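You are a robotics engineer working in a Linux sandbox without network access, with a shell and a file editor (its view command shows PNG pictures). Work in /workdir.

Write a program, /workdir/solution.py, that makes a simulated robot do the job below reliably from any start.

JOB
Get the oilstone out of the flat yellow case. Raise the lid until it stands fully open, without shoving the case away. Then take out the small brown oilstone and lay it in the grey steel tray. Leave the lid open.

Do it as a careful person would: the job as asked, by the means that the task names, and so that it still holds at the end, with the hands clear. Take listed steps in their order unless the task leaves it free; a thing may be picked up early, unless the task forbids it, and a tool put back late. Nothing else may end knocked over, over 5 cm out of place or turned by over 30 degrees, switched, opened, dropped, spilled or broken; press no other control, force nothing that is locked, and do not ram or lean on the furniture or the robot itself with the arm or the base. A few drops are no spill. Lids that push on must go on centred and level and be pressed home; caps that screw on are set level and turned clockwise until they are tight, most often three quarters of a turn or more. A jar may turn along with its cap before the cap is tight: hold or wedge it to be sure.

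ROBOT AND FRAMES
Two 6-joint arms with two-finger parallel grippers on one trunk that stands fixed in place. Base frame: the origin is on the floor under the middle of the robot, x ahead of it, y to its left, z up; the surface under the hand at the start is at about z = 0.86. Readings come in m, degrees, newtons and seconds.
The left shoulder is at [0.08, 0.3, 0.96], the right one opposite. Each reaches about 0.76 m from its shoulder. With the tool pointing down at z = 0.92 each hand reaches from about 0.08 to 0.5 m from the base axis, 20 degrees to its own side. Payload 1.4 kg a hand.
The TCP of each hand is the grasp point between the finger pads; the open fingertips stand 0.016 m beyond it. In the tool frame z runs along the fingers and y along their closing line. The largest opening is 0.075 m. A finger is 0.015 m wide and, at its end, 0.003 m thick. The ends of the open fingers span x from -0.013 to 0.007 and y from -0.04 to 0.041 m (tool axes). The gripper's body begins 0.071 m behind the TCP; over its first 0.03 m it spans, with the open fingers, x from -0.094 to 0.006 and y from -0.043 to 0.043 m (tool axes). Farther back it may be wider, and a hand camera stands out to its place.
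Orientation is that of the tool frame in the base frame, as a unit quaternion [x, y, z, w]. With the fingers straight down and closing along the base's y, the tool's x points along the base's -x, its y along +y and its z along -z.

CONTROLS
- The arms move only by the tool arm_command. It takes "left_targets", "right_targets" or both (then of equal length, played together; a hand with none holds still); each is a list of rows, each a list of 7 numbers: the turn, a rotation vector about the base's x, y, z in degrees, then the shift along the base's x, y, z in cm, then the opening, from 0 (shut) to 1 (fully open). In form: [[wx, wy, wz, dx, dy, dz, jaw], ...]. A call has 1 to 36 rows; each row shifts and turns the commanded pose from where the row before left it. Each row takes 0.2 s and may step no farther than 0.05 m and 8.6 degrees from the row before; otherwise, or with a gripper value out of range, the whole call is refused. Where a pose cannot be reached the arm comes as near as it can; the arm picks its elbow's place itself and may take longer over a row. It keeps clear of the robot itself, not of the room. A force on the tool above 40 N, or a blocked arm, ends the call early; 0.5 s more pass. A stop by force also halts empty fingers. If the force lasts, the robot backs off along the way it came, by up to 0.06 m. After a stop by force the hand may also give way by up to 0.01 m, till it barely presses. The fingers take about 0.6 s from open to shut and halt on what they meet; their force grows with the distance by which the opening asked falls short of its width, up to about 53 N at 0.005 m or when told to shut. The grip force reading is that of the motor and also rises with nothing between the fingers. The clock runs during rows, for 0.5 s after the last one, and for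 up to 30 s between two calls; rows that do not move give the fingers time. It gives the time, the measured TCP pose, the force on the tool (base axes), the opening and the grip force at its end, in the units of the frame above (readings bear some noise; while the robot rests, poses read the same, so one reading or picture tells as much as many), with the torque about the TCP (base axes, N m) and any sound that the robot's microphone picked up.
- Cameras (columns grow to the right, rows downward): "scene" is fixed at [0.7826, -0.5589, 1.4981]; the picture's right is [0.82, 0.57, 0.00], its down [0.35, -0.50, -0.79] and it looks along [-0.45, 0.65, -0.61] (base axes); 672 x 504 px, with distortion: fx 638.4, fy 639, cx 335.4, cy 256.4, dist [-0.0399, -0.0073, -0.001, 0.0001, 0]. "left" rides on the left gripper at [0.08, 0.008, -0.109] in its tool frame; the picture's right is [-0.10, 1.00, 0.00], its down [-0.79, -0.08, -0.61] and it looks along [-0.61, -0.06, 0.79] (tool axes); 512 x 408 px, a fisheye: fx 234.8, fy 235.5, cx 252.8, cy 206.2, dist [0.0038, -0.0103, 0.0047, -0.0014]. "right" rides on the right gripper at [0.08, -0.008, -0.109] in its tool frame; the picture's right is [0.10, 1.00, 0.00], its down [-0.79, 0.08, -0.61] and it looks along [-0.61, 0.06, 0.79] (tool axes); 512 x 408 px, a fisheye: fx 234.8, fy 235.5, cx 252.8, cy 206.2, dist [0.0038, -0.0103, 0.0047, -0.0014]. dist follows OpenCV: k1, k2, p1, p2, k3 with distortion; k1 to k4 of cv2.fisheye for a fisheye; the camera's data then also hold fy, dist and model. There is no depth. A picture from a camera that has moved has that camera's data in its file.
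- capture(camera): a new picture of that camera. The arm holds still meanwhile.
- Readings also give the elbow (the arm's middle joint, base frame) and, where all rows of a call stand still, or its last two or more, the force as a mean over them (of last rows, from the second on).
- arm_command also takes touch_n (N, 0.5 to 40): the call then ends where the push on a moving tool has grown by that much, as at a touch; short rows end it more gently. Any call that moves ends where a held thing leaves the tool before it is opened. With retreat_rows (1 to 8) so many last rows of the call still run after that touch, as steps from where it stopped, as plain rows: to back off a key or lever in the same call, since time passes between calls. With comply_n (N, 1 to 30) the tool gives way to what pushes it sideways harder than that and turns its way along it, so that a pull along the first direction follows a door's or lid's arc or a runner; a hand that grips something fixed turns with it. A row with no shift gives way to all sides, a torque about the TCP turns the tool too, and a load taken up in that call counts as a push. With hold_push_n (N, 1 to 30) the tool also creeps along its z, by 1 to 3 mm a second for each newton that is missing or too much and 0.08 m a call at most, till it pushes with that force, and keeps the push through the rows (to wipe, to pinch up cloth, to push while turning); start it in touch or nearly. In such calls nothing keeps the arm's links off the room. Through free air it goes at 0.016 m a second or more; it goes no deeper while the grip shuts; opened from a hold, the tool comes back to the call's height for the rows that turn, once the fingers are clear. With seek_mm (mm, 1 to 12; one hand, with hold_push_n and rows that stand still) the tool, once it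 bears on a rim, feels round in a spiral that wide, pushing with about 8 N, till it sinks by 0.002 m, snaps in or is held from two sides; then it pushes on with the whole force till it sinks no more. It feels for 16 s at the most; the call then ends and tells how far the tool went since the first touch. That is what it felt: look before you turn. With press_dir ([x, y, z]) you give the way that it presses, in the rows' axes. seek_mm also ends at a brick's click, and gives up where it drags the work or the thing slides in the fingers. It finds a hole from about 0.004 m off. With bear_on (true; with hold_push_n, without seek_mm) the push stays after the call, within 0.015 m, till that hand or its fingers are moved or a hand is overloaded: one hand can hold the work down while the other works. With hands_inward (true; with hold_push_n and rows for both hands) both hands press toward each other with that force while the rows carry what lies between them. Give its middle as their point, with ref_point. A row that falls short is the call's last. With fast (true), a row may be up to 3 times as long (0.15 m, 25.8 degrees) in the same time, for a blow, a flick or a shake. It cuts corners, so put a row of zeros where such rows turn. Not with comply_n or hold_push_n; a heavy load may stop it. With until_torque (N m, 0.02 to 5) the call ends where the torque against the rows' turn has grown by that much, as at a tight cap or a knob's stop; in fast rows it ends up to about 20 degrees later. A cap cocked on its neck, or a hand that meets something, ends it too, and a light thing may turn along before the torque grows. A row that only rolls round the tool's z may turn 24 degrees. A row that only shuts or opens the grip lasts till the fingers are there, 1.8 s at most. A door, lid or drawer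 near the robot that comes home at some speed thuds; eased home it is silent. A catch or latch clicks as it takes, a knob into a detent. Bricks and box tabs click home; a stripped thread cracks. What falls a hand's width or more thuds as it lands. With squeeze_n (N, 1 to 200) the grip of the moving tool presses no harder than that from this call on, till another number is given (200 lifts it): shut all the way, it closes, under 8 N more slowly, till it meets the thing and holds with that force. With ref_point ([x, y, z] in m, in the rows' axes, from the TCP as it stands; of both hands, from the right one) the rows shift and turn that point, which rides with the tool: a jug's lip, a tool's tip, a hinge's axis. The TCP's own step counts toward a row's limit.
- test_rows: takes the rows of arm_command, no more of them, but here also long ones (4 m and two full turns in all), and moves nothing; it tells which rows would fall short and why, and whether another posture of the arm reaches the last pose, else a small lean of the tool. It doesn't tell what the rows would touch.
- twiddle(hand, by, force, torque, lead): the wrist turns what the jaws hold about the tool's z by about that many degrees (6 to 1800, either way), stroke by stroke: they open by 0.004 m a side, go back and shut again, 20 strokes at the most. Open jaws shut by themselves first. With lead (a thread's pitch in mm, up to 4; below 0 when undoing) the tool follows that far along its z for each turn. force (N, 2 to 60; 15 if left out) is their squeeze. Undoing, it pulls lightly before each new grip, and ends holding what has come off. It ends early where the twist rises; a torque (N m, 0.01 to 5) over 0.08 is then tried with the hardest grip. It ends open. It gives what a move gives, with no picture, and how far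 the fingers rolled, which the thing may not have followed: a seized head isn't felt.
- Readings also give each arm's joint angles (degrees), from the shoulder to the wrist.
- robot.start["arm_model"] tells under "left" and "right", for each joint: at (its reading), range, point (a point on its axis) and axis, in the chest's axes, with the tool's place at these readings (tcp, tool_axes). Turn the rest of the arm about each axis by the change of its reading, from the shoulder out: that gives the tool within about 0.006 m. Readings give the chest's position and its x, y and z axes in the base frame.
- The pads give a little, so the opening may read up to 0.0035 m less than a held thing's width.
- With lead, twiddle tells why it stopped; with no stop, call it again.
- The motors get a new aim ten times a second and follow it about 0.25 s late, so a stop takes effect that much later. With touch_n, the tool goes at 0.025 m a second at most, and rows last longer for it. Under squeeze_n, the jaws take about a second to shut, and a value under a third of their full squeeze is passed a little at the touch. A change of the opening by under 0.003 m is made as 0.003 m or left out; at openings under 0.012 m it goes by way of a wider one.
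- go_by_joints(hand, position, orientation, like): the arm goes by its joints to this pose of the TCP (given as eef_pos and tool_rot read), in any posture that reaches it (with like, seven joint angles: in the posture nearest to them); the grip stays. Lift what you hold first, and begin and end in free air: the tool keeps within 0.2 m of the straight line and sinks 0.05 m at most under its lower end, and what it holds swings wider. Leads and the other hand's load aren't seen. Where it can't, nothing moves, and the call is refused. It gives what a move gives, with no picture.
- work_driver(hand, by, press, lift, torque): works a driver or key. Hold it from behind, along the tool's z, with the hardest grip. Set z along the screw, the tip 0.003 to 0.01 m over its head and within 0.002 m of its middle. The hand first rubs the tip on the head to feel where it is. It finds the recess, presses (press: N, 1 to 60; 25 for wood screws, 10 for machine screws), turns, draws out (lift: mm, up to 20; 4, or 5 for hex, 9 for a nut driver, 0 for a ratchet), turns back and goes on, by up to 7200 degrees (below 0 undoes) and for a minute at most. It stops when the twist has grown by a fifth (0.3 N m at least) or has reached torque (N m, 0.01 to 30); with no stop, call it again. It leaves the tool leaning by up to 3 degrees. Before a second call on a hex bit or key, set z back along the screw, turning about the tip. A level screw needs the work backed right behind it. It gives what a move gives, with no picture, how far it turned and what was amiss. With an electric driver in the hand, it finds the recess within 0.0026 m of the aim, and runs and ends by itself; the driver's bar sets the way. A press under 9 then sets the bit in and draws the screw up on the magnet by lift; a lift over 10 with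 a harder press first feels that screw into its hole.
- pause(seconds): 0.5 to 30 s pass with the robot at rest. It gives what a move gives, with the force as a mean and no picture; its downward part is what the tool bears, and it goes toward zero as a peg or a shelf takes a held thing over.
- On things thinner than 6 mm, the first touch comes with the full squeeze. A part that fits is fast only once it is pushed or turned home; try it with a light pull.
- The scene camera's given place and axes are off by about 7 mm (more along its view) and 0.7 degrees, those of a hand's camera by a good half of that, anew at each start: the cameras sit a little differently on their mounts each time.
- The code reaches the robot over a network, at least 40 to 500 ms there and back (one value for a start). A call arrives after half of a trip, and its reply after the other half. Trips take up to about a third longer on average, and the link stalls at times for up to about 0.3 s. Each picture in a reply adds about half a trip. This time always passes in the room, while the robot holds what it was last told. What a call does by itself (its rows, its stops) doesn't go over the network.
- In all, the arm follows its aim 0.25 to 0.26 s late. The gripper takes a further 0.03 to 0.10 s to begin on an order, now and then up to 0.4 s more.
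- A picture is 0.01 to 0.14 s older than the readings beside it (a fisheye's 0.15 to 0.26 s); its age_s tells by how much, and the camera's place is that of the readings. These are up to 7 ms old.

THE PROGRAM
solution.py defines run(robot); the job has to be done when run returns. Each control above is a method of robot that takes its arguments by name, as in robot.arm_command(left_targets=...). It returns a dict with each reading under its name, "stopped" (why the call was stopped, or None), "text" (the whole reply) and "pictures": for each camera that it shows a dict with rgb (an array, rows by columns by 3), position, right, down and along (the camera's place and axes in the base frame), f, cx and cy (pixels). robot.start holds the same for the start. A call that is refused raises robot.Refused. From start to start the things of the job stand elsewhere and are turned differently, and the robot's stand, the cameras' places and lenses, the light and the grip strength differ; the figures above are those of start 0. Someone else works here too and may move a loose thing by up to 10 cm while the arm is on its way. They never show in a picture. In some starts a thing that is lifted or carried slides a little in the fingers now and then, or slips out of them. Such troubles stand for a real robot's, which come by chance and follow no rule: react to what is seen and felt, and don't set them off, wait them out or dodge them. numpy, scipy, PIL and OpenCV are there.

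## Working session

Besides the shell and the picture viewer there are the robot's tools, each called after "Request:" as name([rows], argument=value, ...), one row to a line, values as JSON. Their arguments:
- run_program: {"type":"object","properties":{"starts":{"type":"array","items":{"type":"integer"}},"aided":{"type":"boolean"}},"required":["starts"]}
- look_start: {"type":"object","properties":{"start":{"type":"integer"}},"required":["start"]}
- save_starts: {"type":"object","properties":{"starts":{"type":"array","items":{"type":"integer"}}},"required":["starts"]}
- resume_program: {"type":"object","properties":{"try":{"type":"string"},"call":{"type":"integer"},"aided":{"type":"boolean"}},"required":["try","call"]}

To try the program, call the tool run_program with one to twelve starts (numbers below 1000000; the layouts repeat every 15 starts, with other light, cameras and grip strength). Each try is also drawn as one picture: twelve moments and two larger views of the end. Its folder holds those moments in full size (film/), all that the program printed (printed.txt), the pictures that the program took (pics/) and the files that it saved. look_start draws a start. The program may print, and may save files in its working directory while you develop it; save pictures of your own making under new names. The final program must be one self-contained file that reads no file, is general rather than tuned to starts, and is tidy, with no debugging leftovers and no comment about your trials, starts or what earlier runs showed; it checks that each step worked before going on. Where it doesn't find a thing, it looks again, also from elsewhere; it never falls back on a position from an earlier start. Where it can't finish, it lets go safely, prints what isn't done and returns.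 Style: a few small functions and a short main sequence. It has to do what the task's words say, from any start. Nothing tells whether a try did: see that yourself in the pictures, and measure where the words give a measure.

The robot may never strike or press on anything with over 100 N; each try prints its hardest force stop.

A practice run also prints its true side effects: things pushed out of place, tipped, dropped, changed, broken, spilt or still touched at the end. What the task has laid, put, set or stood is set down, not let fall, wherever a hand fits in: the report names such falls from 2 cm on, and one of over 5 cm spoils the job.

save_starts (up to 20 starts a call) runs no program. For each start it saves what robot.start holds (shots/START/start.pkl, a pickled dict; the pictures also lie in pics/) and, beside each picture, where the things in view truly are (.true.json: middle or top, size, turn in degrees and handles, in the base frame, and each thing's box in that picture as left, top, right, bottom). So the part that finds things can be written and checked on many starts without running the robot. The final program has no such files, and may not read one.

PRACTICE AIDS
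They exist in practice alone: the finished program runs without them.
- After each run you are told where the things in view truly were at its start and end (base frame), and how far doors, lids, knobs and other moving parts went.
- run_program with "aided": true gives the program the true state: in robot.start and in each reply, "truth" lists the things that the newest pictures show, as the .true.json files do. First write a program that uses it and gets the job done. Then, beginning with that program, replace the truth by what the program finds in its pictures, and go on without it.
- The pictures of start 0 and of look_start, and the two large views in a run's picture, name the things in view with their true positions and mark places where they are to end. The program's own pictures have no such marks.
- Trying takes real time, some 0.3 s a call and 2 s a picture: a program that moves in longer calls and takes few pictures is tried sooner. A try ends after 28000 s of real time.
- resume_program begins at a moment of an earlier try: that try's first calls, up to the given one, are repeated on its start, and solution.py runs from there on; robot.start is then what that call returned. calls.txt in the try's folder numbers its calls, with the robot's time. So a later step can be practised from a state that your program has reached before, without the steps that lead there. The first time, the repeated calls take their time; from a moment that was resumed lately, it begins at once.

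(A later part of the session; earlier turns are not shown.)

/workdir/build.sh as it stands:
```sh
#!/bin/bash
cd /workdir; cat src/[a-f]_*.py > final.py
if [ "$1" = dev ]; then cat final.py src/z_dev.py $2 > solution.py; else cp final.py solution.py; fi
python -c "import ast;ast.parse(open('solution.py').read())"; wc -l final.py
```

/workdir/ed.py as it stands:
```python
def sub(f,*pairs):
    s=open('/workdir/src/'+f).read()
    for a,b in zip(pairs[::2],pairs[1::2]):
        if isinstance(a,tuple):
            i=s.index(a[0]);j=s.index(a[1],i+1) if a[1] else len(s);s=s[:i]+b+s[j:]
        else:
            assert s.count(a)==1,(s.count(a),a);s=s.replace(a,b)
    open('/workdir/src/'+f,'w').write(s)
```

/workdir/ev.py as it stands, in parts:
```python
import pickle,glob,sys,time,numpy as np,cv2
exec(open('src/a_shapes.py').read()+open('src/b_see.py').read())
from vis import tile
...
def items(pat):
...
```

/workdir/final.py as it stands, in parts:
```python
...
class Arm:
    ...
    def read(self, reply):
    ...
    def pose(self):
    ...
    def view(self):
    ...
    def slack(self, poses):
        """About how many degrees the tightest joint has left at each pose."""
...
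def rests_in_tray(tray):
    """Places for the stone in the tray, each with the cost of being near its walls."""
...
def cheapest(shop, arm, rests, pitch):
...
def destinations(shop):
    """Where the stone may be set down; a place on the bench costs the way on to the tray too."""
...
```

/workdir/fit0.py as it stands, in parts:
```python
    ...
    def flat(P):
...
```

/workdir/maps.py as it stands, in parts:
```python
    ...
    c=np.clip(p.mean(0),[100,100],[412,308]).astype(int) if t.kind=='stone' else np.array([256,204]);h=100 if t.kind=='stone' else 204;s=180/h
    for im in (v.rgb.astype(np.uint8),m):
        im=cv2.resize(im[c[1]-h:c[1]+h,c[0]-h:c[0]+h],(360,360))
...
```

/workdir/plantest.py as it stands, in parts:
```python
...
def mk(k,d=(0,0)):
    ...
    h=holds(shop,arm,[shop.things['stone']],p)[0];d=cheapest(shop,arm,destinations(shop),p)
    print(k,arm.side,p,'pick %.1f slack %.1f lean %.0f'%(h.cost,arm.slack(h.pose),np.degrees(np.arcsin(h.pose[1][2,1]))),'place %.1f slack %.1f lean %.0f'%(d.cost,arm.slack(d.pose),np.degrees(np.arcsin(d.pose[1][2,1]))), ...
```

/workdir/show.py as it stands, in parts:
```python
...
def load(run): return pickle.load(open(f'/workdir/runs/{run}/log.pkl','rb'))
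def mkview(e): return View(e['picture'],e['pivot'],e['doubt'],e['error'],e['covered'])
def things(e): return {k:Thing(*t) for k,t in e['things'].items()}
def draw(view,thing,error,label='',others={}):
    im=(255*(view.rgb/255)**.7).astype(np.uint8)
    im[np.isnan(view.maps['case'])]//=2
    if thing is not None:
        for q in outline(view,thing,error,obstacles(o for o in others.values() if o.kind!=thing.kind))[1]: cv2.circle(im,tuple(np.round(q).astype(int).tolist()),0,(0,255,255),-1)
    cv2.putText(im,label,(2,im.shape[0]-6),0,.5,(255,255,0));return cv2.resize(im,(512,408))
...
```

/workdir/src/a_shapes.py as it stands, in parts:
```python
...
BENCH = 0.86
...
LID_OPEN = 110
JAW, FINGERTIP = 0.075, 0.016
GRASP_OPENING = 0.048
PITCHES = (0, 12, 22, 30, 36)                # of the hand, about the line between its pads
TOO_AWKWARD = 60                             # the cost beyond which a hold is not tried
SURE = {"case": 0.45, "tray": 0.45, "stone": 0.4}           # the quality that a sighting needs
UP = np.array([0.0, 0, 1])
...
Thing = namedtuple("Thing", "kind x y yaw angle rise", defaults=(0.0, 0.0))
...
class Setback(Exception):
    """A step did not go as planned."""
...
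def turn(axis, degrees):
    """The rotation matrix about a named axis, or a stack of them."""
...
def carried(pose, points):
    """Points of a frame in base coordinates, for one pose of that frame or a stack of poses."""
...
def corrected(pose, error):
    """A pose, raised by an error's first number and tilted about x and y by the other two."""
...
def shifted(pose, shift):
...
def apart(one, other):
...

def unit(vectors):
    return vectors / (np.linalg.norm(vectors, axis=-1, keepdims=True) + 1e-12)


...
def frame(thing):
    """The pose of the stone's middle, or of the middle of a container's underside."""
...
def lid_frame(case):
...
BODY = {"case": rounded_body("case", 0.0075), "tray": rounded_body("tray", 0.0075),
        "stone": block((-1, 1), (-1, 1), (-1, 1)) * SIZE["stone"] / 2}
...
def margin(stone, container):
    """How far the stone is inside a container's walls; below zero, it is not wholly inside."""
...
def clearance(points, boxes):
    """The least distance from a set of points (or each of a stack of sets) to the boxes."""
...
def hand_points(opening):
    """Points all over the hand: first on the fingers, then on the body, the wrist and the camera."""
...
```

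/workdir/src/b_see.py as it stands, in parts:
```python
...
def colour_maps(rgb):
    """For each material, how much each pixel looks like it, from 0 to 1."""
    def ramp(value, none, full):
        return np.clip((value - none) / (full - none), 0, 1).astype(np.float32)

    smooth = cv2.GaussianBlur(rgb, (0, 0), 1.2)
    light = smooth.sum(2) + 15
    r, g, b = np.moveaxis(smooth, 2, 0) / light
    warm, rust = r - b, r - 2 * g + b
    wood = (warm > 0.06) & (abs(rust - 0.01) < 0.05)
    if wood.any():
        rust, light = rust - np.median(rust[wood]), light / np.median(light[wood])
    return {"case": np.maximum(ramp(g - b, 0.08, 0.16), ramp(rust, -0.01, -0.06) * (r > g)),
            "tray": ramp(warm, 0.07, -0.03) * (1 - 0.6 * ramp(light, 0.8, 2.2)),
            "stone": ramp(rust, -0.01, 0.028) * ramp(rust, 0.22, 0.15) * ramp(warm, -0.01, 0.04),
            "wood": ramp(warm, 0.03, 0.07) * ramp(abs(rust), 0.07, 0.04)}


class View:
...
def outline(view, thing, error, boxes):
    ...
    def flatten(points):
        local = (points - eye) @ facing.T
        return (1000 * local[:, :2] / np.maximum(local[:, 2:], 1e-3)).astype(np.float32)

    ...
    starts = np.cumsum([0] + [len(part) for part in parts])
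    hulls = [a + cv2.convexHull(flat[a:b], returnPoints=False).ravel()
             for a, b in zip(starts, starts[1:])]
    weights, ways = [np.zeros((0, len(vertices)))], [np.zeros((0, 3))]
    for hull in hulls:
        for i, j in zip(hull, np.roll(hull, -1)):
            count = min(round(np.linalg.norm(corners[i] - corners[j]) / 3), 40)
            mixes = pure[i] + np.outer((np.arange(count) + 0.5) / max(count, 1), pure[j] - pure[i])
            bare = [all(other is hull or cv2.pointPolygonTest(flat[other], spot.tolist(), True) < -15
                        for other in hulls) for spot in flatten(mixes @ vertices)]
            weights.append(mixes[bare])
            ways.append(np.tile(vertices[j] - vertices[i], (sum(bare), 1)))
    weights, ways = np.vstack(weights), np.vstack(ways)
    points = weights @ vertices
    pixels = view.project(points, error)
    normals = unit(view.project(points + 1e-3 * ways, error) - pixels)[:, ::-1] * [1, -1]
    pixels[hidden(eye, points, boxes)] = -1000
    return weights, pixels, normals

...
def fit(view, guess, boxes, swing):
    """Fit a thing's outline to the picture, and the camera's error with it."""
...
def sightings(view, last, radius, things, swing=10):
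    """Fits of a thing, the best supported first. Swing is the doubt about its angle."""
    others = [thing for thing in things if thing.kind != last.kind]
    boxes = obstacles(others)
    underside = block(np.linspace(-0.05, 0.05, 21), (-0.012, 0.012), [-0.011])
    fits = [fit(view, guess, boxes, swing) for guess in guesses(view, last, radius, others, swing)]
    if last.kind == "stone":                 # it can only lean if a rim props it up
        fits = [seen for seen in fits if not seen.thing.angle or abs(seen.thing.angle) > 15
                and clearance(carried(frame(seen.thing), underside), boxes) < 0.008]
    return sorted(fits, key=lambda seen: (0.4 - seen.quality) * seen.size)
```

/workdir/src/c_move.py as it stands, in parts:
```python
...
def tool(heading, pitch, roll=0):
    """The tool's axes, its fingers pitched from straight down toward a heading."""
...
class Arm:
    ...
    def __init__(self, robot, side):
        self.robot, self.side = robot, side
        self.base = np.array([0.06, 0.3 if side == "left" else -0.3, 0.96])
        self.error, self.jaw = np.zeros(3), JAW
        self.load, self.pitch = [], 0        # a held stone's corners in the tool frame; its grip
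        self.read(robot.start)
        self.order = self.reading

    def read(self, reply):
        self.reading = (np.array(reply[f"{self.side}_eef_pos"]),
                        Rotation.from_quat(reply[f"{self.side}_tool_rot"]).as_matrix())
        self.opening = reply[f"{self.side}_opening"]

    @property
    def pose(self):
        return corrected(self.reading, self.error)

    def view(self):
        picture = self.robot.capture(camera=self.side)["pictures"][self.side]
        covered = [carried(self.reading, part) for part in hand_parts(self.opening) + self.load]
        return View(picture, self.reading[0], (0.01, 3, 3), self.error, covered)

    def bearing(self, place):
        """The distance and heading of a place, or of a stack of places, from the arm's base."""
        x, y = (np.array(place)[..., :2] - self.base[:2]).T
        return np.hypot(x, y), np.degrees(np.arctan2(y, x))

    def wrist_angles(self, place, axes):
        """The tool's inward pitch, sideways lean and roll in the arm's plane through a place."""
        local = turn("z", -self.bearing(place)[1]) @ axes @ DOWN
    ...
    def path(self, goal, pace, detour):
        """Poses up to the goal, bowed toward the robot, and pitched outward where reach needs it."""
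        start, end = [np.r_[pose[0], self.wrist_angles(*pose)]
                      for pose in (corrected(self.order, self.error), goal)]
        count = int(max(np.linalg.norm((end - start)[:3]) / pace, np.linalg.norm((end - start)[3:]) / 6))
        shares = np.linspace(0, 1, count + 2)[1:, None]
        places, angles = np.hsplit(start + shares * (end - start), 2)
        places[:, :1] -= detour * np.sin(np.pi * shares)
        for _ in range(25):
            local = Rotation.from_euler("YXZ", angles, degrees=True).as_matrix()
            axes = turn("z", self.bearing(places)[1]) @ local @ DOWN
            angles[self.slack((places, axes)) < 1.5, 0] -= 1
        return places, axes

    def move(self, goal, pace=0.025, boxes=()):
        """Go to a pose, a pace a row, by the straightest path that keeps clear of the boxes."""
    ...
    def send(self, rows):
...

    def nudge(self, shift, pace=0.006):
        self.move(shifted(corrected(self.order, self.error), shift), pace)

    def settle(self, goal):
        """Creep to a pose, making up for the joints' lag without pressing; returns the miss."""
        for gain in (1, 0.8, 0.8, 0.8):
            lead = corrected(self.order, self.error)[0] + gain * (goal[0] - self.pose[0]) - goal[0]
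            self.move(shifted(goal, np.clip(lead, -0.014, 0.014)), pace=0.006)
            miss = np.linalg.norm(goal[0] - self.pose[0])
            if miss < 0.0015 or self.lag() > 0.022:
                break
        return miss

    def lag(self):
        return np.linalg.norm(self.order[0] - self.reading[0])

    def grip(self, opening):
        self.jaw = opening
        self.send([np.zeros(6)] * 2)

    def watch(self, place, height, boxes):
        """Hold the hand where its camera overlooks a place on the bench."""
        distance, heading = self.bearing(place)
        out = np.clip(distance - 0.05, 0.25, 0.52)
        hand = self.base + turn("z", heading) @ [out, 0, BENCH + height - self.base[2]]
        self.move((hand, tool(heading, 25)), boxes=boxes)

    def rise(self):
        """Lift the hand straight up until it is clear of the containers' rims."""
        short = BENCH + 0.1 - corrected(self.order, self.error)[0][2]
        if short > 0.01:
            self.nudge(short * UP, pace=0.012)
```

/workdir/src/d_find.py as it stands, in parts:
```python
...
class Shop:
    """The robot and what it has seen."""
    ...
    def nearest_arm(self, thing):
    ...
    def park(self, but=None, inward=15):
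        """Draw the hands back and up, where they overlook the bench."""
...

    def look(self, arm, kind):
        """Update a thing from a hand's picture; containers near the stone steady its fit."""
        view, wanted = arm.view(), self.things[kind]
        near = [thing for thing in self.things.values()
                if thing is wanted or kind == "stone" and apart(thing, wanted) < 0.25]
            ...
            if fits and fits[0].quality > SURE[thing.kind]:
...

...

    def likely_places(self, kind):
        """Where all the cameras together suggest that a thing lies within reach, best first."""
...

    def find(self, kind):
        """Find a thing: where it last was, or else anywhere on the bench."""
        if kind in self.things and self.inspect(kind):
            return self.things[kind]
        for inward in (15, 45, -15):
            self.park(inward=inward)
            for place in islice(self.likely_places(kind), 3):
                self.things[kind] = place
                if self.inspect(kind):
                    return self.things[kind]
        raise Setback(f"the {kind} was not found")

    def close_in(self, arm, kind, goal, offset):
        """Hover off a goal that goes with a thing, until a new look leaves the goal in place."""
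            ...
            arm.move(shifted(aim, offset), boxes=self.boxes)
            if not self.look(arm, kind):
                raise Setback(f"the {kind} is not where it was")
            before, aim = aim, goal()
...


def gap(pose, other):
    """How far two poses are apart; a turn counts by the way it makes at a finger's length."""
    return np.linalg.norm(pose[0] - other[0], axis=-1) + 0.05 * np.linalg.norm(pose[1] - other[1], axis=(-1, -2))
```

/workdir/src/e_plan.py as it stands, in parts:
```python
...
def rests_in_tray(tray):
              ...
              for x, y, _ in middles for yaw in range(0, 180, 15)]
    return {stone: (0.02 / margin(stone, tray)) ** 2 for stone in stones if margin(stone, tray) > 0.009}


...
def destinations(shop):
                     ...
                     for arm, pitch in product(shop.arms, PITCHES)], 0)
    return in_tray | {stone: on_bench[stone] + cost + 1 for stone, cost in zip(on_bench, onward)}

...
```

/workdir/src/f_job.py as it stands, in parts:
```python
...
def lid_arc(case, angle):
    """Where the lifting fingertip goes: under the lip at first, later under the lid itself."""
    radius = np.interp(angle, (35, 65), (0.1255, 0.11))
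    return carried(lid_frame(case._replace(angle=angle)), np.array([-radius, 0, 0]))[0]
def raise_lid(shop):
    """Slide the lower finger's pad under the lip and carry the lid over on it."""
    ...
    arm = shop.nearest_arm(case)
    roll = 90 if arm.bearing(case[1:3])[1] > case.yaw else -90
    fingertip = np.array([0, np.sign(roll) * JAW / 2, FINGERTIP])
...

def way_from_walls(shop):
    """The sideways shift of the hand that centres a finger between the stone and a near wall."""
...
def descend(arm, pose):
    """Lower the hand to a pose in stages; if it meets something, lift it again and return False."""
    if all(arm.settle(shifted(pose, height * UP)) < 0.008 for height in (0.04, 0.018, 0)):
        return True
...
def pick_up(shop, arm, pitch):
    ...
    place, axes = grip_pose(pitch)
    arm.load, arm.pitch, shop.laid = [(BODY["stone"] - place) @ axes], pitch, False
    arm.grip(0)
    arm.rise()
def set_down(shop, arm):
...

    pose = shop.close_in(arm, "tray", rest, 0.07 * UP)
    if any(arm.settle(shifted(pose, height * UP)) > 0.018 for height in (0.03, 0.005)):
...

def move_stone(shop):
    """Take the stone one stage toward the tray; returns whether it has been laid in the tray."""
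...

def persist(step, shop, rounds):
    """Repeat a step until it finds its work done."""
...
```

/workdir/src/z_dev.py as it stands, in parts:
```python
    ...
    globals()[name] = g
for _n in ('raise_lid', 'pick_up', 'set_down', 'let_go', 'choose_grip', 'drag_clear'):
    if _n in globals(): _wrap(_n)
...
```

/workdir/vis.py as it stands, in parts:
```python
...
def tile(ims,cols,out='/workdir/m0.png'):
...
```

```bash
cd /workdir && ./build.sh dev && grep -h 'see#.* case' runs/009_start4/log.txt | cut -c1-150 | tail -14
```

```text
837 final.py
[13] see#6 wide case(0.512 -0.148 -1 a0 r0.000) true case(0.520 -0.150 0 a-0 r0.000) err [-2.8  0.7  4.1] [0.73, 0.73, 0.72, 0.53, 0.48]
[15] see#7  case(0.521 -0.149 1 a0 r0.000) true case(0.520 -0.150 0 a-0 r0.000) err [-7.2 -1.6  2. ] [0.68, 0.68, 0.68, 0.68, 0.49]
[17] see#8  case(0.515 -0.146 0 a0 r0.000) true case(0.520 -0.150 0 a-0 r0.000) err [-12.   -2.2   2. ] [0.66, 0.66, 0.66, 0.63, 0.45]
[19] see#9  case(0.516 -0.147 -0 a0 r0.000) true case(0.520 -0.150 0 a-0 r0.000) err [-9.9 -2.7  2.2] [0.65, 0.64, 0.64, 0.64, 0.64]
[39] see#10  case(0.517 -0.154 1 a110 r0.000) true case(0.520 -0.150 0 a110 r0.000) err [-0.3 -2.6  4.5] [0.82, 0.81, 0.8, 0.8, 0.8]
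[41] see#11  case(0.519 -0.152 1 a110 r0.000) true case(0.520 -0.150 0 a110 r0.000) err [-1.8 -1.9  4.2] [0.79, 0.78, 0.77, 0.28, 0.21]
[43] see#13  case(0.525 -0.148 -0 a110 r0.000) true case(0.520 -0.150 0 a110 r0.000) err [-4.3 -0.7  1.8] [0.75, 0.75, 0.0, 0.22, 0.0]
[68] see#17  case(0.522 -0.166 -1 a110 r0.000) true case(0.520 -0.150 0 a110 r0.000) err [-11.5  -0.3   1.5] [0.81, 0.81, 0.81, 0.52, 0.38]
[70] see#21  case(0.523 -0.163 -1 a110 r0.000) true case(0.520 -0.150 0 a110 r0.000) err [-6.3  1.   2.5] [0.78, 0.78, 0.46, 0.3, 0.33]
[97] see#26  case(0.521 -0.150 1 a79 r0.000) true case(0.520 -0.150 0 a110 r0.000) err [ 1.2 -2.4  3.9] [0.77, 0.77, 0.77, 0.77, 0.77]
[99] see#27  case(0.519 -0.151 1 a107 r0.000) true case(0.520 -0.150 0 a110 r0.000) err [-12.6  -2.1   1.2] [0.81, 0.8, 0.7, 0.7, 0.69]
[101] see#28  case(0.520 -0.154 0 a106 r0.000) true case(0.520 -0.150 0 a110 r0.000) err [-12.5  -1.8   1.3] [0.82, 0.82, 0.82, 0.82, 0.5]
[103] see#29  case(0.520 -0.153 1 a108 r0.000) true case(0.520 -0.150 0 a110 r0.000) err [-10.   -1.9   0.9] [0.82, 0.82, 0.82, 0.81, 0.64]
[109] see#30  case(0.516 -0.152 1 a110 r0.000) true case(0.520 -0.150 0 a110 r0.000) err [-0.1 -2.   4.8] [0.82, 0.82, 0.81, 0.81, 0.67]
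```

```bash
cd /workdir && python show.py 009_start4 10 26 27 009_start11 10 009_start10 10 009_start3 10
```

```text
(no output)
```

View /workdir/m0.png

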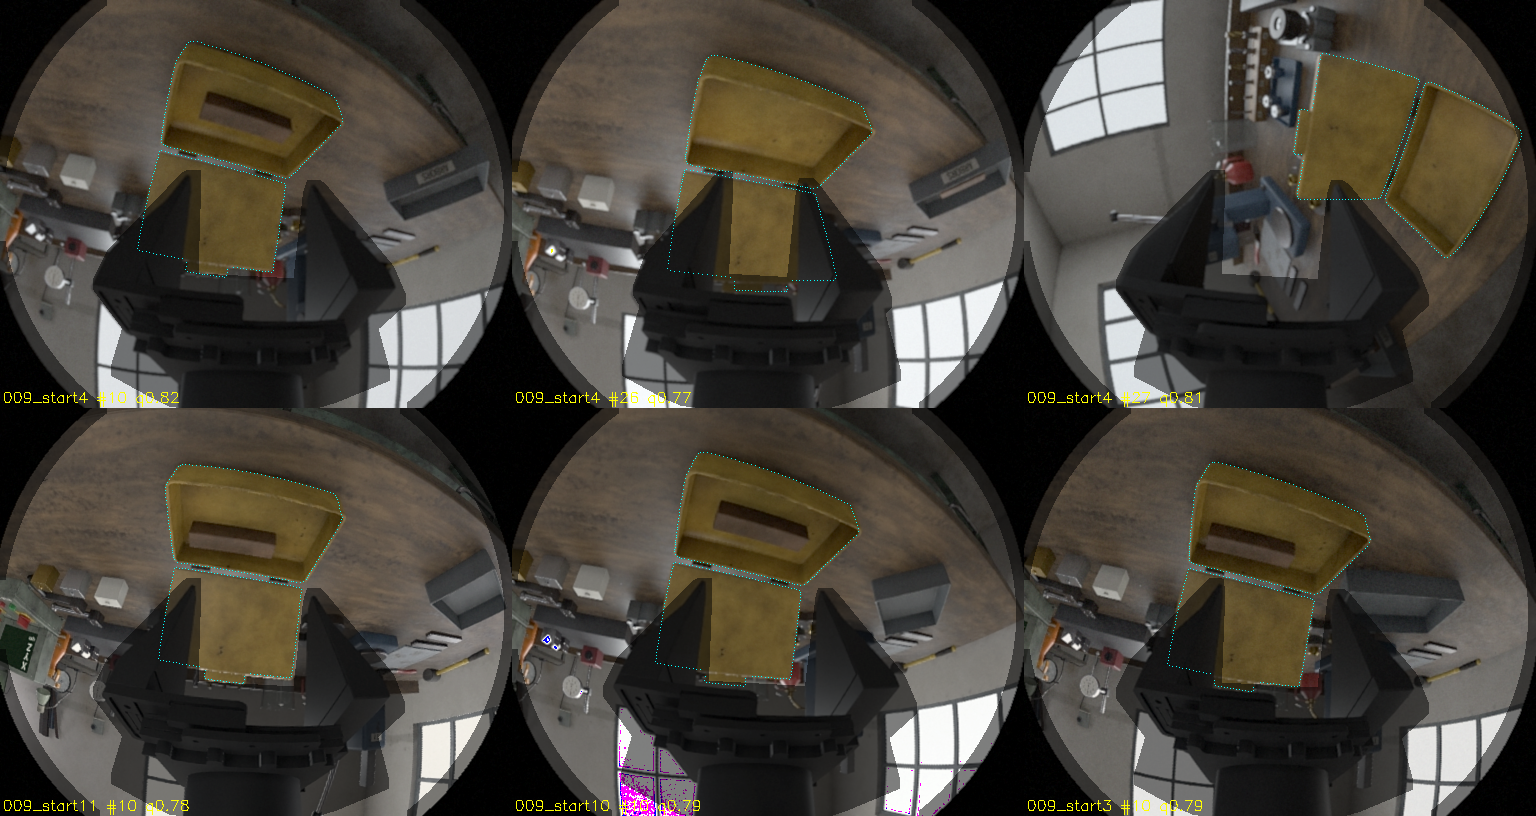

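```bash
cd /workdir && cp -r src src_bak1 && python - <<'E'
from ed import sub
sub('b_see.py',
'return (1000 * local[:, :2] / np.maximum(local[:, 2:], 1e-3)).astype(np.float32)',
'return np.float32(view.picture["f"] * local[:, :2] / np.maximum(local[:, 2:], 1e-3))',
('            bare = [all(other is hull','            weights.append'),
'''            outward = unit(flat[j] - flat[i])[::-1] * [1, -1]
            bare = [all(cv2.pointPolygonTest(flat[other], (spot + far * outward).tolist(), False) < 0
                        for other in hulls if other is not hull for far in (0, 4))
                    for spot in flatten(mixes @ vertices)]
''',
'''ramp(warm, 0.07, -0.03) * (1 - 0.6 * ramp(light, 0.8, 2.2)),''',
'''ramp(warm, 0.07, -0.03) * ramp(rust, -0.09, -0.05) * (1 - 0.6 * ramp(light, 0.8, 2.2)),''',
'''    return sorted(fits, key=lambda seen: (0.4 - seen.quality) * seen.size)''',
'''    return sorted(fits, key=lambda seen: (0.4 - seen.quality) * seen.size
                  + 200 * np.clip(gap(frame(seen.thing), frame(last)), 0.03, 0.08))''')
s=open('src/d_find.py').read()
i=s.index('\n\ndef gap');open('src/d_find.py','w').write(s[:i])
sub('a_shapes.py','def unit(','''def gap(pose, other):
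    """How far two poses are apart; a turn counts by the way it makes at a finger's length."""
    return (np.linalg.norm(pose[0] - other[0], axis=-1)
            + 0.05 * np.linalg.norm(pose[1] - other[1], axis=(-1, -2)))


def unit(''')
E
./build.sh dev; time python ev2.py cts '00[789]*'
```

```text
840 final.py
case 110 q [0.55 0.6  0.77] 09_14#9:0.55 false [0.48 0.55] drise -0.2+-5.6 wrong 0 
case side 102 q [0.43 0.65 0.73] 09_2#15:0.43 false [0.39 0.61] drise -3.9+-4.0 wrong 0 
case wide 48 q [0.57 0.59 0.8 ] 08_7#4:0.57 false [0.5  0.58] drise -0.1+-4.2 wrong 2 08_7#5:0.58 09_14#4:0.29 
stone bench 31 q [0.53 0.61 0.69] 08_7#22:0.53 false [0.16 0.19] drise 0.5+-1.0 wrong 0 lean
stone in 84 q [0.51 0.61 0.69] 08_7#13:0.51 false [0.41 0.49] drise 2.5+-2.5 wrong 0 lean
tray 56 q [0.52 0.62 0.74] 09_14#19:0.52 false [0.48 0.69] drise -0.5+-6.0 wrong 0 
tray side 52 q [0.43 0.59 0.73] 07_12#16:0.43 false [0.31 0.41] drise 1.8+-2.4 wrong 0 
tray wide 48 q [0.65 0.67 0.77] 08_7#1:0.65 false [0.45 0.54] drise 1.4+-4.3 wrong 0 
real	1m47.905s
user	3m26.157s
sys	0m0.657s
```

```bash
cd /workdir && cat > fp.py <<'E'
from show import *
R=pickle.load(open('ev2.pkl','rb'));ims=[]
for k in sys.argv[1:]:
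    for r in sorted([r for r in R if r[0]==k],key=lambda r:-r[5])[:2]:
        e=load(r[1])[r[2]];v=mkview(e);tr=Thing(*e['true'][e['kind']])
        F=sightings(v,Thing(*e['last']),e['radius'],things(e).values(),e['swing'])
        f=max([f for f in F if apart(f.thing,tr)>.07],key=lambda f:f.quality)
        print(k,r[1],r[2],np.round(f.thing[1:],3),f.size,round(f.quality,2),'best',F[0].size,round(F[0].quality,2))
        ims.append(cv2.resize(draw(v,f.thing,f.error,f'{k} {r[1]} #{r[2]} q{f.quality:.2f}',things(e)),(448,357),interpolation=cv2.INTER_AREA))
tile(ims,4)
E
python fp.py case 'case wide' 'tray wide' 'stone in'
```

```text
case 007_start13 7 [ 5.2700e-01 -8.9000e-02  9.2182e+01  0.0000e+00  0.0000e+00] 143.0 0.55 best 173.0 0.84
case 007_start12 7 [ 0.58  -0.158 98.328  0.     0.   ] 154.0 0.54 best 171.0 0.86
case wide 008_start7 5 [ 0.632 -0.246 -1.492  0.     0.   ] 63.0 0.58 best 63.0 0.58
case wide 009_start0 6 [  0.59   -0.108 -90.875   0.      0.   ] 78.8 0.58 best 97.8 0.75
tray wide 009_start6 2 [ 0.61   0.091 17.513  0.     0.   ] 67.6 0.54 best 85.4 0.79
tray wide 009_start3 2 [  0.807  -0.16  -16.375   0.      0.   ] 70.0 0.53 best 82.0 0.7
stone in 009_start9 14 [  0.471  -0.18  -93.551   0.      0.   ] 53.400000000000006 0.49 best 103.0 0.68
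stone in 009_start6 18 [ 0.522 -0.177 88.324  0.     0.   ] 62.0 0.44 best 111.0 0.65
```

View /workdir/m0.png

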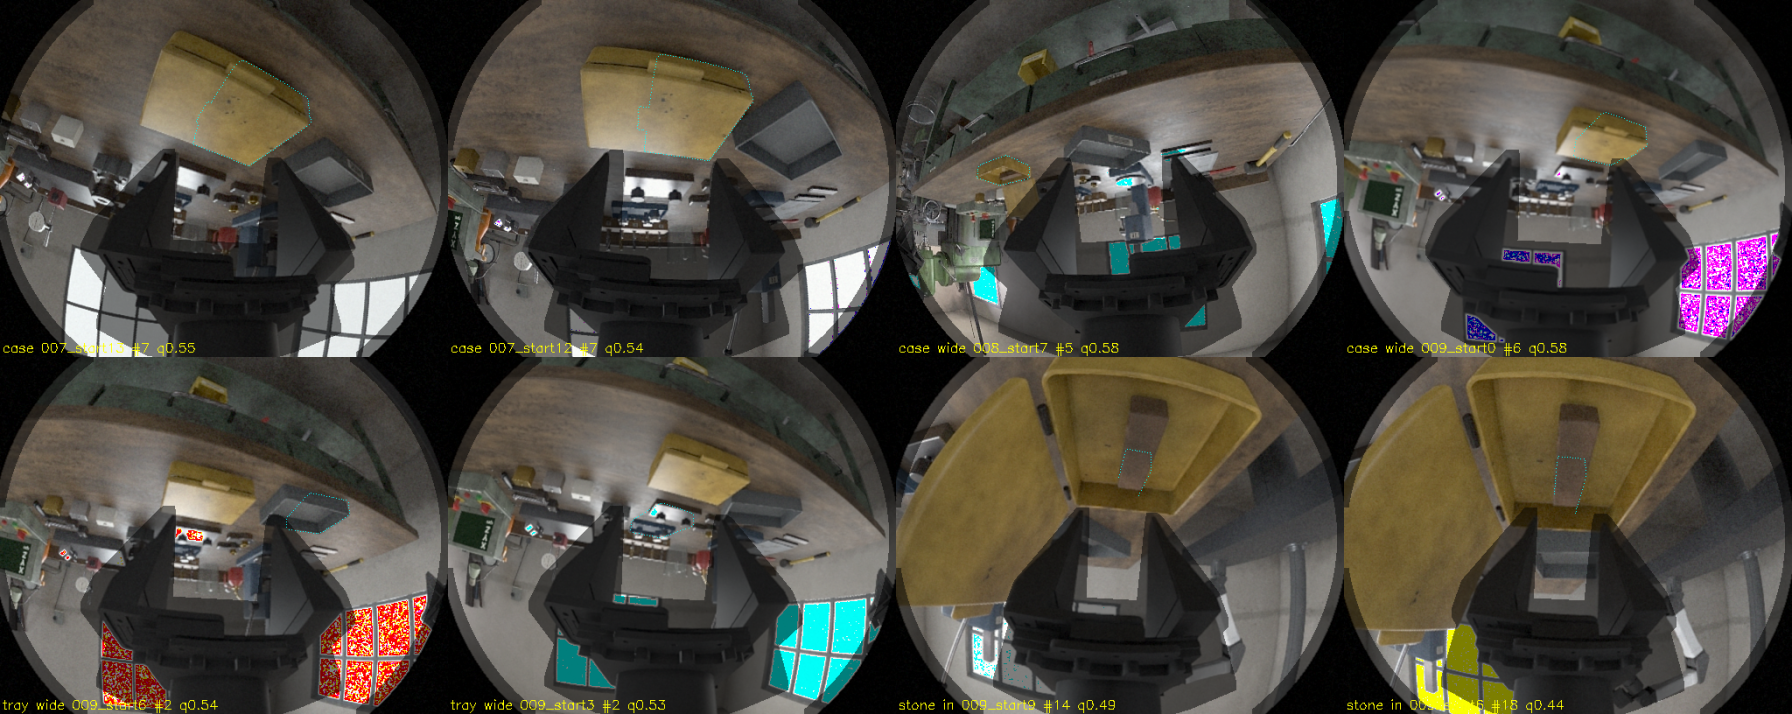

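```bash
cd /workdir && python - <<'E'
from ed import sub
sub('a_shapes.py','SURE = {"case": 0.45, "tray": 0.45, "stone": 0.4}           #','SURE = {"case": 0.48, "tray": 0.48, "stone": 0.42}          #')
sub('c_move.py',
'''        self.load, self.pitch = [], 0        # a held stone's corners in the tool frame; its grip
''','''        self.load = []                       # a held stone's corners, in the tool frame
        self.pitch = self.taken_at = None    # how and where it was gripped
''',
'''    def view(self):''','''    @property
    def aim(self):
        return corrected(self.order, self.error)

    @property
    def lag(self):
        return self.reading[0] - self.order[0]

    def view(self):''',
'''        start, end = [np.r_[pose[0], self.wrist_angles(*pose)]
                      for pose in (corrected(self.order, self.error), goal)]''',
'''        start, end = [np.r_[pose[0], self.wrist_angles(*pose)] for pose in (self.aim, goal)]''',
('    def nudge(',None),
'''    def nudge(self, shift, pace=0.006):
        self.move(shifted(self.aim, shift), pace)

    def settle(self, goal):
        """Creep to a pose, making up for the joints' lag without pressing; returns the miss."""
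        miss = self.pose[0] - goal[0]
        for gain in (1, 0.8, 0.7, 0.7):
            lead = self.aim[0] - gain * miss - goal[0]
            self.move(shifted(goal, np.clip(lead, -0.014, 0.014)), pace=0.006)
            miss = self.pose[0] - goal[0]
            if np.linalg.norm(miss * [1, 1, 0.5]) < 0.0015 or self.lag[2] > 0.022:
                break
        return miss

    def grip(self, opening):
        self.jaw = opening
        self.send([np.zeros(6)] * 2)

    def sideways(self, case):
        """The tool's axes toward the case's lip, with one finger above the other."""
        return tool(case.yaw, 62, 90 if self.bearing(case[1:3])[1] > case.yaw else -90)

    def watch(self, thing, boxes):
        """Hold the hand where its camera overlooks a thing; turned sideways, it sees the lid too."""
        distance, heading = self.bearing(thing[1:3])
        out = np.clip(distance - 0.05, 0.25, 0.52)
        pose = self.base + turn("z", heading) @ [out, 0, BENCH + 0.14 - self.base[2]], tool(heading, 25)
        if thing.kind == "case":
            pose = carried(frame(thing), np.array([-0.09, 0, 0.14]))[0], self.sideways(thing)
        self.jaw = 0 if self.load else JAW
        self.move(pose, boxes=boxes)

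    def rise(self):
        """Lift the hand straight up until it is clear of the containers' rims."""
        short = BENCH + 0.105 - self.aim[0][2]
        if short > 0.01:
            self.nudge(short * UP, pace=0.012)

''')
sub('d_find.py',
('    def look(','    def likely_places'),
'''    def look(self, arm, wanted):
        """Update a thing from a hand's picture, if it shows; containers near the stone steady its fit."""
        view = arm.view()
        near = [thing for thing in self.things.values()
                if wanted.kind == "stone" != thing.kind and apart(thing, wanted) < 0.25]
        for thing in sorted(near, key=lambda thing: apart(thing, wanted)) + [wanted]:
            fits = sightings(view, thing, 0.14, self.things.values(), 10 * (thing is wanted))
            shows = bool(fits) and fits[0].quality > SURE[thing.kind]
            if shows:
                self.things[thing.kind] = fits[0].thing
                arm.error = view.error = fits[0].error
                view.doubt = view.doubt / 3
        return shows

    def inspect(self, thing):
        """Look at a thing from close by; returns whether it is there."""
        arm = self.nearest_arm(thing)
        self.park(but=arm)
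        arm.rise()
        arm.watch(thing, self.boxes)
        return self.look(arm, thing)

''',
'self.inspect(kind):\n            return self.things[kind]\n        for inward','self.inspect(self.things[kind]):\n            return self.things[kind]\n        for inward',
'''            for place in islice(self.likely_places(kind), 3):
                self.things[kind] = place
                if self.inspect(kind):
                    return self.things[kind]
''','''            if any(map(self.inspect, islice(self.likely_places(kind), 3))):
                return self.things[kind]
''',
'self.look(arm, kind):\n                raise','self.look(arm, self.things[kind]):\n                raise')
sub('e_plan.py','{stone: (0.02 / margin(stone, tray)) ** 2 for stone in stones if margin(stone, tray) > 0.009}','{stone: (0.03 / margin(stone, tray)) ** 2 for stone in stones if margin(stone, tray) > 0.01}')
sub('f_job.py',
'np.interp(angle, (35, 65), (0.1255, 0.11))','np.interp(angle, (30, 45, 65, 85), (0.1255, 0.122, 0.12, 0.112))',
('    roll = 90 if','def way_from_walls'),
'''    fingertip = np.array([0, -np.sign(arm.sideways(case)[2, 1]) * JAW / 2, FINGERTIP])

    def under_lip():
        seen = shop.things["case"]
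        axes = turn("z", seen.yaw - case.yaw) @ arm.sideways(case)
        return lid_arc(seen, seen.angle - 6) - axes @ fingertip, axes

    back = turn("z", case.yaw) @ [-0.03, 0, 0]
    if np.linalg.norm(arm.settle(shop.close_in(arm, "case", under_lip, back))) < 0.008:
        case = shop.things["case"]
        for _ in range(30):
            tip = carried(arm.pose, fingertip)[0]
            x, _, z = (tip - lid_frame(case)[0]) @ turn("z", case.yaw)
            angle = np.degrees(np.arctan2(z, -x))
            if angle > LID_OPEN - 4 or np.linalg.norm(arm.lag) > 0.06:
                break
            arm.nudge(lid_arc(case, min(angle + (6 if angle < 45 else 10), LID_OPEN - 1)) - tip)
        shop.things["case"] = case._replace(angle=angle)
    arm.nudge(back)


def open_case(shop):
    """Raise the lid unless it is seen to stand fully open; returns whether it was."""
    case = shop.find("case")
    if case.angle > LID_OPEN - 8:
        shop.things["case"] = case._replace(angle=LID_OPEN)
        return True
    raise_lid(shop)
    return False


''',
'if all(arm.settle(shifted(pose, height * UP)) < 0.008','if all(arm.settle(shifted(pose, height * UP))[2] < 0.008',
'''    arm.load, arm.pitch, shop.laid = [(BODY["stone"] - place) @ axes], pitch, False
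''','''    arm.load, arm.pitch, arm.taken_at = [(BODY["stone"] - place) @ axes], pitch, arm.pose
    shop.laid = False
''',
('    pose = shop.close_in(arm, "tray"','def move_stone'),
'''    pose = shop.close_in(arm, "tray", rest, 0.08 * UP)
    if any(arm.settle(shifted(pose, height * UP))[2] > 0.018 for height in (0.045, 0.008)):
        put_back(shop, arm)
        raise Setback("the stone met something on its way down")
    let_go(arm)
    shop.laid = True


def let_go(arm):
    """Lower the stone until something bears it, ease off, open the fingers and lift the hand."""
    for _ in range(20):
        height = arm.pose[0][2]
        arm.nudge(-0.008 * UP, pace=0.003)
        if height - arm.pose[0][2] < 0.003 and arm.lag[2] > 0.01:
            break
    arm.nudge(arm.lag[2] * UP)
    arm.load = []
    arm.grip(GRASP_OPENING)
    arm.rise()


def put_back(shop, arm):
    """Set the stone down where it was taken."""
    arm.rise()
    arm.move(shifted(arm.taken_at, 0.08 * UP), boxes=shop.boxes)
    arm.settle(shifted(arm.taken_at, 0.03 * UP))
    let_go(arm)
    shop.things["stone"] = Thing("stone", *arm.taken_at[0][:2], 0)


''',
('def persist(',None),
'''def find_tray(shop):
    return bool(shop.find("tray"))


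def withdraw(shop):
    """Put back a stone that is still held, and draw the hands clear."""
    for arm in shop.arms:
        if arm.load:
            put_back(shop, arm)
    shop.park()
    return True


def persist(step, shop, rounds):
    """Repeat a step until it finds its work done; returns whether it came to that."""
    for _ in range(rounds):
        try:
            if step(shop):
                return True
        except (Setback, shop.robot.Refused) as setback:
            print(f"Setback: {setback}.")
    return False


def run(robot):
    shop = Shop(robot)
    if not (persist(find_tray, shop, 2) and persist(open_case, shop, 6)):
        print("Not done: the lid is not open, and the oilstone is not in the tray.")
    elif not persist(move_stone, shop, 20):
        print("Not done: the oilstone has not been laid in the tray.")
    elif not persist(open_case, shop, 3):
        print("Not done: the lid did not stay open.")
    else:
        print("Done: the lid stands open and the oilstone lies in the tray.")
    persist(withdraw, shop, 3)
''')
sub('z_dev.py',"'drag_clear'):","'drag_clear', 'put_back'):")
E
sed -i 's/im=(255\*(view.rgb\/255)\*\*.7)/im=(255*(view.rgb.clip(0,255)\/255)**.7)/' show.py; sed -i 's/v.rgb.astype/v.rgb.clip(0,255).astype/' maps.py
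sed -i 's/carried(d.pose,hand_points(.048))/carried(d.pose,np.vstack(hand_points(.048)))/' plantest.py
./build.sh dev; python plantest.py
```

```text
876 final.py
0 right 36 pick 0.6 slack 25.1 lean 0 place 3.0 slack 28.3 lean 0 [0.52  0.011 0.   ] margin -0.116 room 0.039 1.0s
1 right 36 pick 0.6 slack 25.1 lean 0 place 10.4 slack 6.6 lean 18 [5.32e-01 1.26e-01 1.81e+02] margin 0.018 room 0.003 0.3s
2 right 36 pick 0.6 slack 25.1 lean 0 place 3.0 slack 26.5 lean 0 [0.52  0.016 0.   ] margin -0.115 room 0.043 1.1s
3 right 36 pick 0.5 slack 29.1 lean 0 place 3.6 slack 10.5 lean -4 [5.29e-01 4.90e-02 2.61e+02] margin 0.026 room 0.010 0.3s
4 right 36 pick 0.6 slack 25.1 lean 0 place 2.9 slack 20.5 lean 0 [0.52  0.032 0.   ] margin -0.126 room 0.058 1.6s
5 right 36 pick 0.6 slack 34.1 lean 0 place 1.7 slack 10.8 lean 0 [ 0.513  0.06  -1.   ] margin 0.037 room 0.021 0.4s
6 right 36 pick 0.7 slack 15.1 lean 0 place 1.2 slack 17.6 lean 0 [ 0.494  0.    96.   ] margin 0.047 room 0.027 0.5s
7 right 36 pick 1.1 slack 10.9 lean -4 place 4.2 slack 23.5 lean 0 [ 5.30e-01 -2.00e-02  1.65e+02] margin -0.131 room 0.056 0.5s
8 right 36 pick 0.6 slack 25.1 lean 0 place 3.1 slack 28.7 lean 0 [0.52 0.01 0.  ] margin -0.124 room 0.038 0.9s
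9 right 22 pick 0.5 slack 24.8 lean 0 place 3.3 slack 33.3 lean 0 [ 4.3e-01 -6.7e-02  1.5e+02] margin -0.133 room 0.056 1.4s
10 right 30 pick 0.6 slack 20.0 lean 0 place 4.1 slack 32.5 lean 0 [ 5.00e-01 -3.80e-02  1.65e+02] margin -0.107 room 0.040 0.6s
11 right 30 pick 0.6 slack 16.0 lean 0 place 3.4 slack 25.9 lean 0 [ 5.20e-01 -4.40e-02  1.65e+02] margin -0.115 room 0.059 1.9s
12 right 36 pick 0.6 slack 20.7 lean 0 place 1.5 slack 24.8 lean 0 [5.31e-01 3.00e-02 2.34e+02] margin 0.037 room 0.021 0.4s
13 right 36 pick 0.6 slack 34.1 lean 0 place 2.3 slack 13.1 lean 0 [ 0.511  0.093 57.   ] margin 0.026 room 0.018 0.6s
14 right 30 pick 0.6 slack 16.0 lean 0 place 3.0 slack 25.5 lean 0 [ 5.20e-01 -4.30e-02  1.65e+02] margin -0.116 room 0.052 1.7s
```

```bash
cd /workdir && python - <<'E'
from plantest import *
np.set_printoptions(suppress=True)
for k in (1,9,14,13):
    shop=mk(k);D=destinations(shop);T=rests_in_tray(shop.things['tray']);B={s:c for s,c in D.items() if s not in T}
    print(k,len(B))
    for p in PITCHES[2:]:
        o=[]
        for S in (T,B):
            d=cheapest(shop,shop.arms[1],S,p)
            if d.pose: o.append('%.1f slack %.1f lean %.0f %s room %s'%(d.cost,shop.arms[1].slack(d.pose),np.degrees(np.arcsin(d.pose[1][2,1])),np.round(d.stone[1:4],3),[round(float(clearance(carried(d.pose,q),shop.boxes)),3) for q in hand_points(.048)]))
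        print('  ',p,*o,sep=' | ')
E
```

```text
1 0
   | 22 | 360000.9 slack -70.1 lean 0 [  0.546   0.112 136.   ] room [0.029, 0.046]
   | 30 | 30.5 slack 1.7 lean 18 [  0.521   0.115 166.   ] room [0.0, 0.03]
   | 36 | 10.4 slack 6.6 lean 18 [  0.532   0.126 181.   ] room [0.003, 0.02]
9 57
   | 22 | 10.9 slack 2.9 lean -18 [  0.541   0.059 272.   ] room [0.01, 0.026] | 3.3 slack 33.3 lean 0 [  0.43   -0.067 150.   ] room [0.056, 0.077]
   | 30 | 6.5 slack 6.5 lean -12 [  0.541   0.059 257.   ] room [0.012, 0.028] | 3.3 slack 25.1 lean 0 [  0.45   -0.067 135.   ] room [0.045, 0.057]
   | 36 | 4.9 slack 8.8 lean -12 [  0.541   0.059 272.   ] room [0.008, 0.024] | 3.3 slack 26.1 lean 0 [  0.45   -0.067 135.   ] room [0.046, 0.056]
14 101
   | 22 | 11.0 slack 3.0 lean 18 [ 0.501  0.106 -8.   ] room [0.005, 0.027] | 3.1 slack 26.1 lean 0 [ 0.5   -0.043  0.   ] room [0.064, 0.071]
   | 30 | 6.8 slack 8.3 lean 18 [ 0.503  0.121 -8.   ] room [0.014, 0.023] | 3.0 slack 25.5 lean 0 [  0.52   -0.043 165.   ] room [0.052, 0.058]
   | 36 | 3.1 slack 7.4 lean 4 [ 0.503  0.121 22.   ] room [0.015, 0.028] | 3.0 slack 35.8 lean 0 [  0.52   -0.043 165.   ] room [0.05, 0.055]
13 0
   | 22 | 7.6 slack 9.0 lean -18 [  0.496   0.094 -93.   ] room [0.005, 0.027]
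   | 30 | 4.6 slack 5.2 lean -8 [  0.496   0.094 -93.   ] room [0.009, 0.031]
   | 36 | 2.3 slack 13.1 lean 0 [ 0.511  0.093 57.   ] room [0.018, 0.029]
```

```bash
cd /workdir && python - <<'E'
from ed import sub
sub('a_shapes.py','PITCHES = (0, 12, 22, 30, 36)    ','PITCHES = (0, 12, 22, 30, 36, 41)')
sub('e_plan.py','on_bench[stone] + cost + 1 for','on_bench[stone] + cost + 3 for')
E
./build.sh dev; python plantest.py
```

```text
876 final.py
0 right 36 pick 0.6 slack 25.1 lean 0 place 5.0 slack 28.3 lean 0 [0.52  0.011 0.   ] margin -0.116 room 0.039 1.2s
1 left 41 pick 5.9 slack 8.5 lean 18 place 1.0 slack 63.9 lean 0 [5.46e-01 1.12e-01 1.36e+02] margin 0.047 room 0.024 0.4s
2 right 36 pick 0.6 slack 25.1 lean 0 place 5.0 slack 26.5 lean 0 [0.52  0.016 0.   ] margin -0.115 room 0.043 1.4s
3 right 36 pick 0.5 slack 29.1 lean 0 place 3.6 slack 10.5 lean -4 [5.29e-01 4.90e-02 2.61e+02] margin 0.026 room 0.010 0.4s
4 right 36 pick 0.6 slack 25.1 lean 0 place 4.9 slack 20.5 lean 0 [0.52  0.032 0.   ] margin -0.126 room 0.058 1.9s
5 right 41 pick 0.6 slack 35.6 lean 0 place 1.7 slack 11.8 lean 4 [  0.513   0.06  -16.   ] margin 0.047 room 0.022 0.5s
6 right 36 pick 0.7 slack 15.1 lean 0 place 1.2 slack 17.6 lean 0 [ 0.494  0.    96.   ] margin 0.047 room 0.027 0.6s
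7 right 41 pick 1.1 slack 11.5 lean -4 place 6.0 slack 23.5 lean 0 [ 5.50e-01 -2.00e-02  1.65e+02] margin -0.115 room 0.047 0.8s
8 right 36 pick 0.6 slack 25.1 lean 0 place 5.1 slack 28.7 lean 0 [0.52 0.01 0.  ] margin -0.124 room 0.038 1.2s
9 right 41 pick 0.6 slack 22.1 lean 0 place 4.1 slack 7.1 lean -8 [5.41e-01 5.90e-02 2.72e+02] margin 0.026 room 0.009 1.7s
10 right 41 pick 0.6 slack 20.9 lean 0 place 4.9 slack 4.9 lean -8 [ 0.55   0.117 54.   ] margin 0.027 room 0.009 0.8s
11 right 41 pick 0.7 slack 13.9 lean 0 place 3.0 slack 7.3 lean 0 [ 0.515  0.143 43.   ] margin 0.026 room 0.016 2.3s
12 right 36 pick 0.6 slack 20.7 lean 0 place 1.5 slack 24.8 lean 0 [5.31e-01 3.00e-02 2.34e+02] margin 0.037 room 0.021 0.4s
13 right 41 pick 0.6 slack 35.6 lean 0 place 2.1 slack 9.7 lean 0 [ 0.512  0.113 72.   ] margin 0.037 room 0.018 0.5s
14 right 41 pick 0.7 slack 13.9 lean 0 place 2.4 slack 15.2 lean 0 [ 0.503  0.121 22.   ] margin 0.026 room 0.016 2.2s
```

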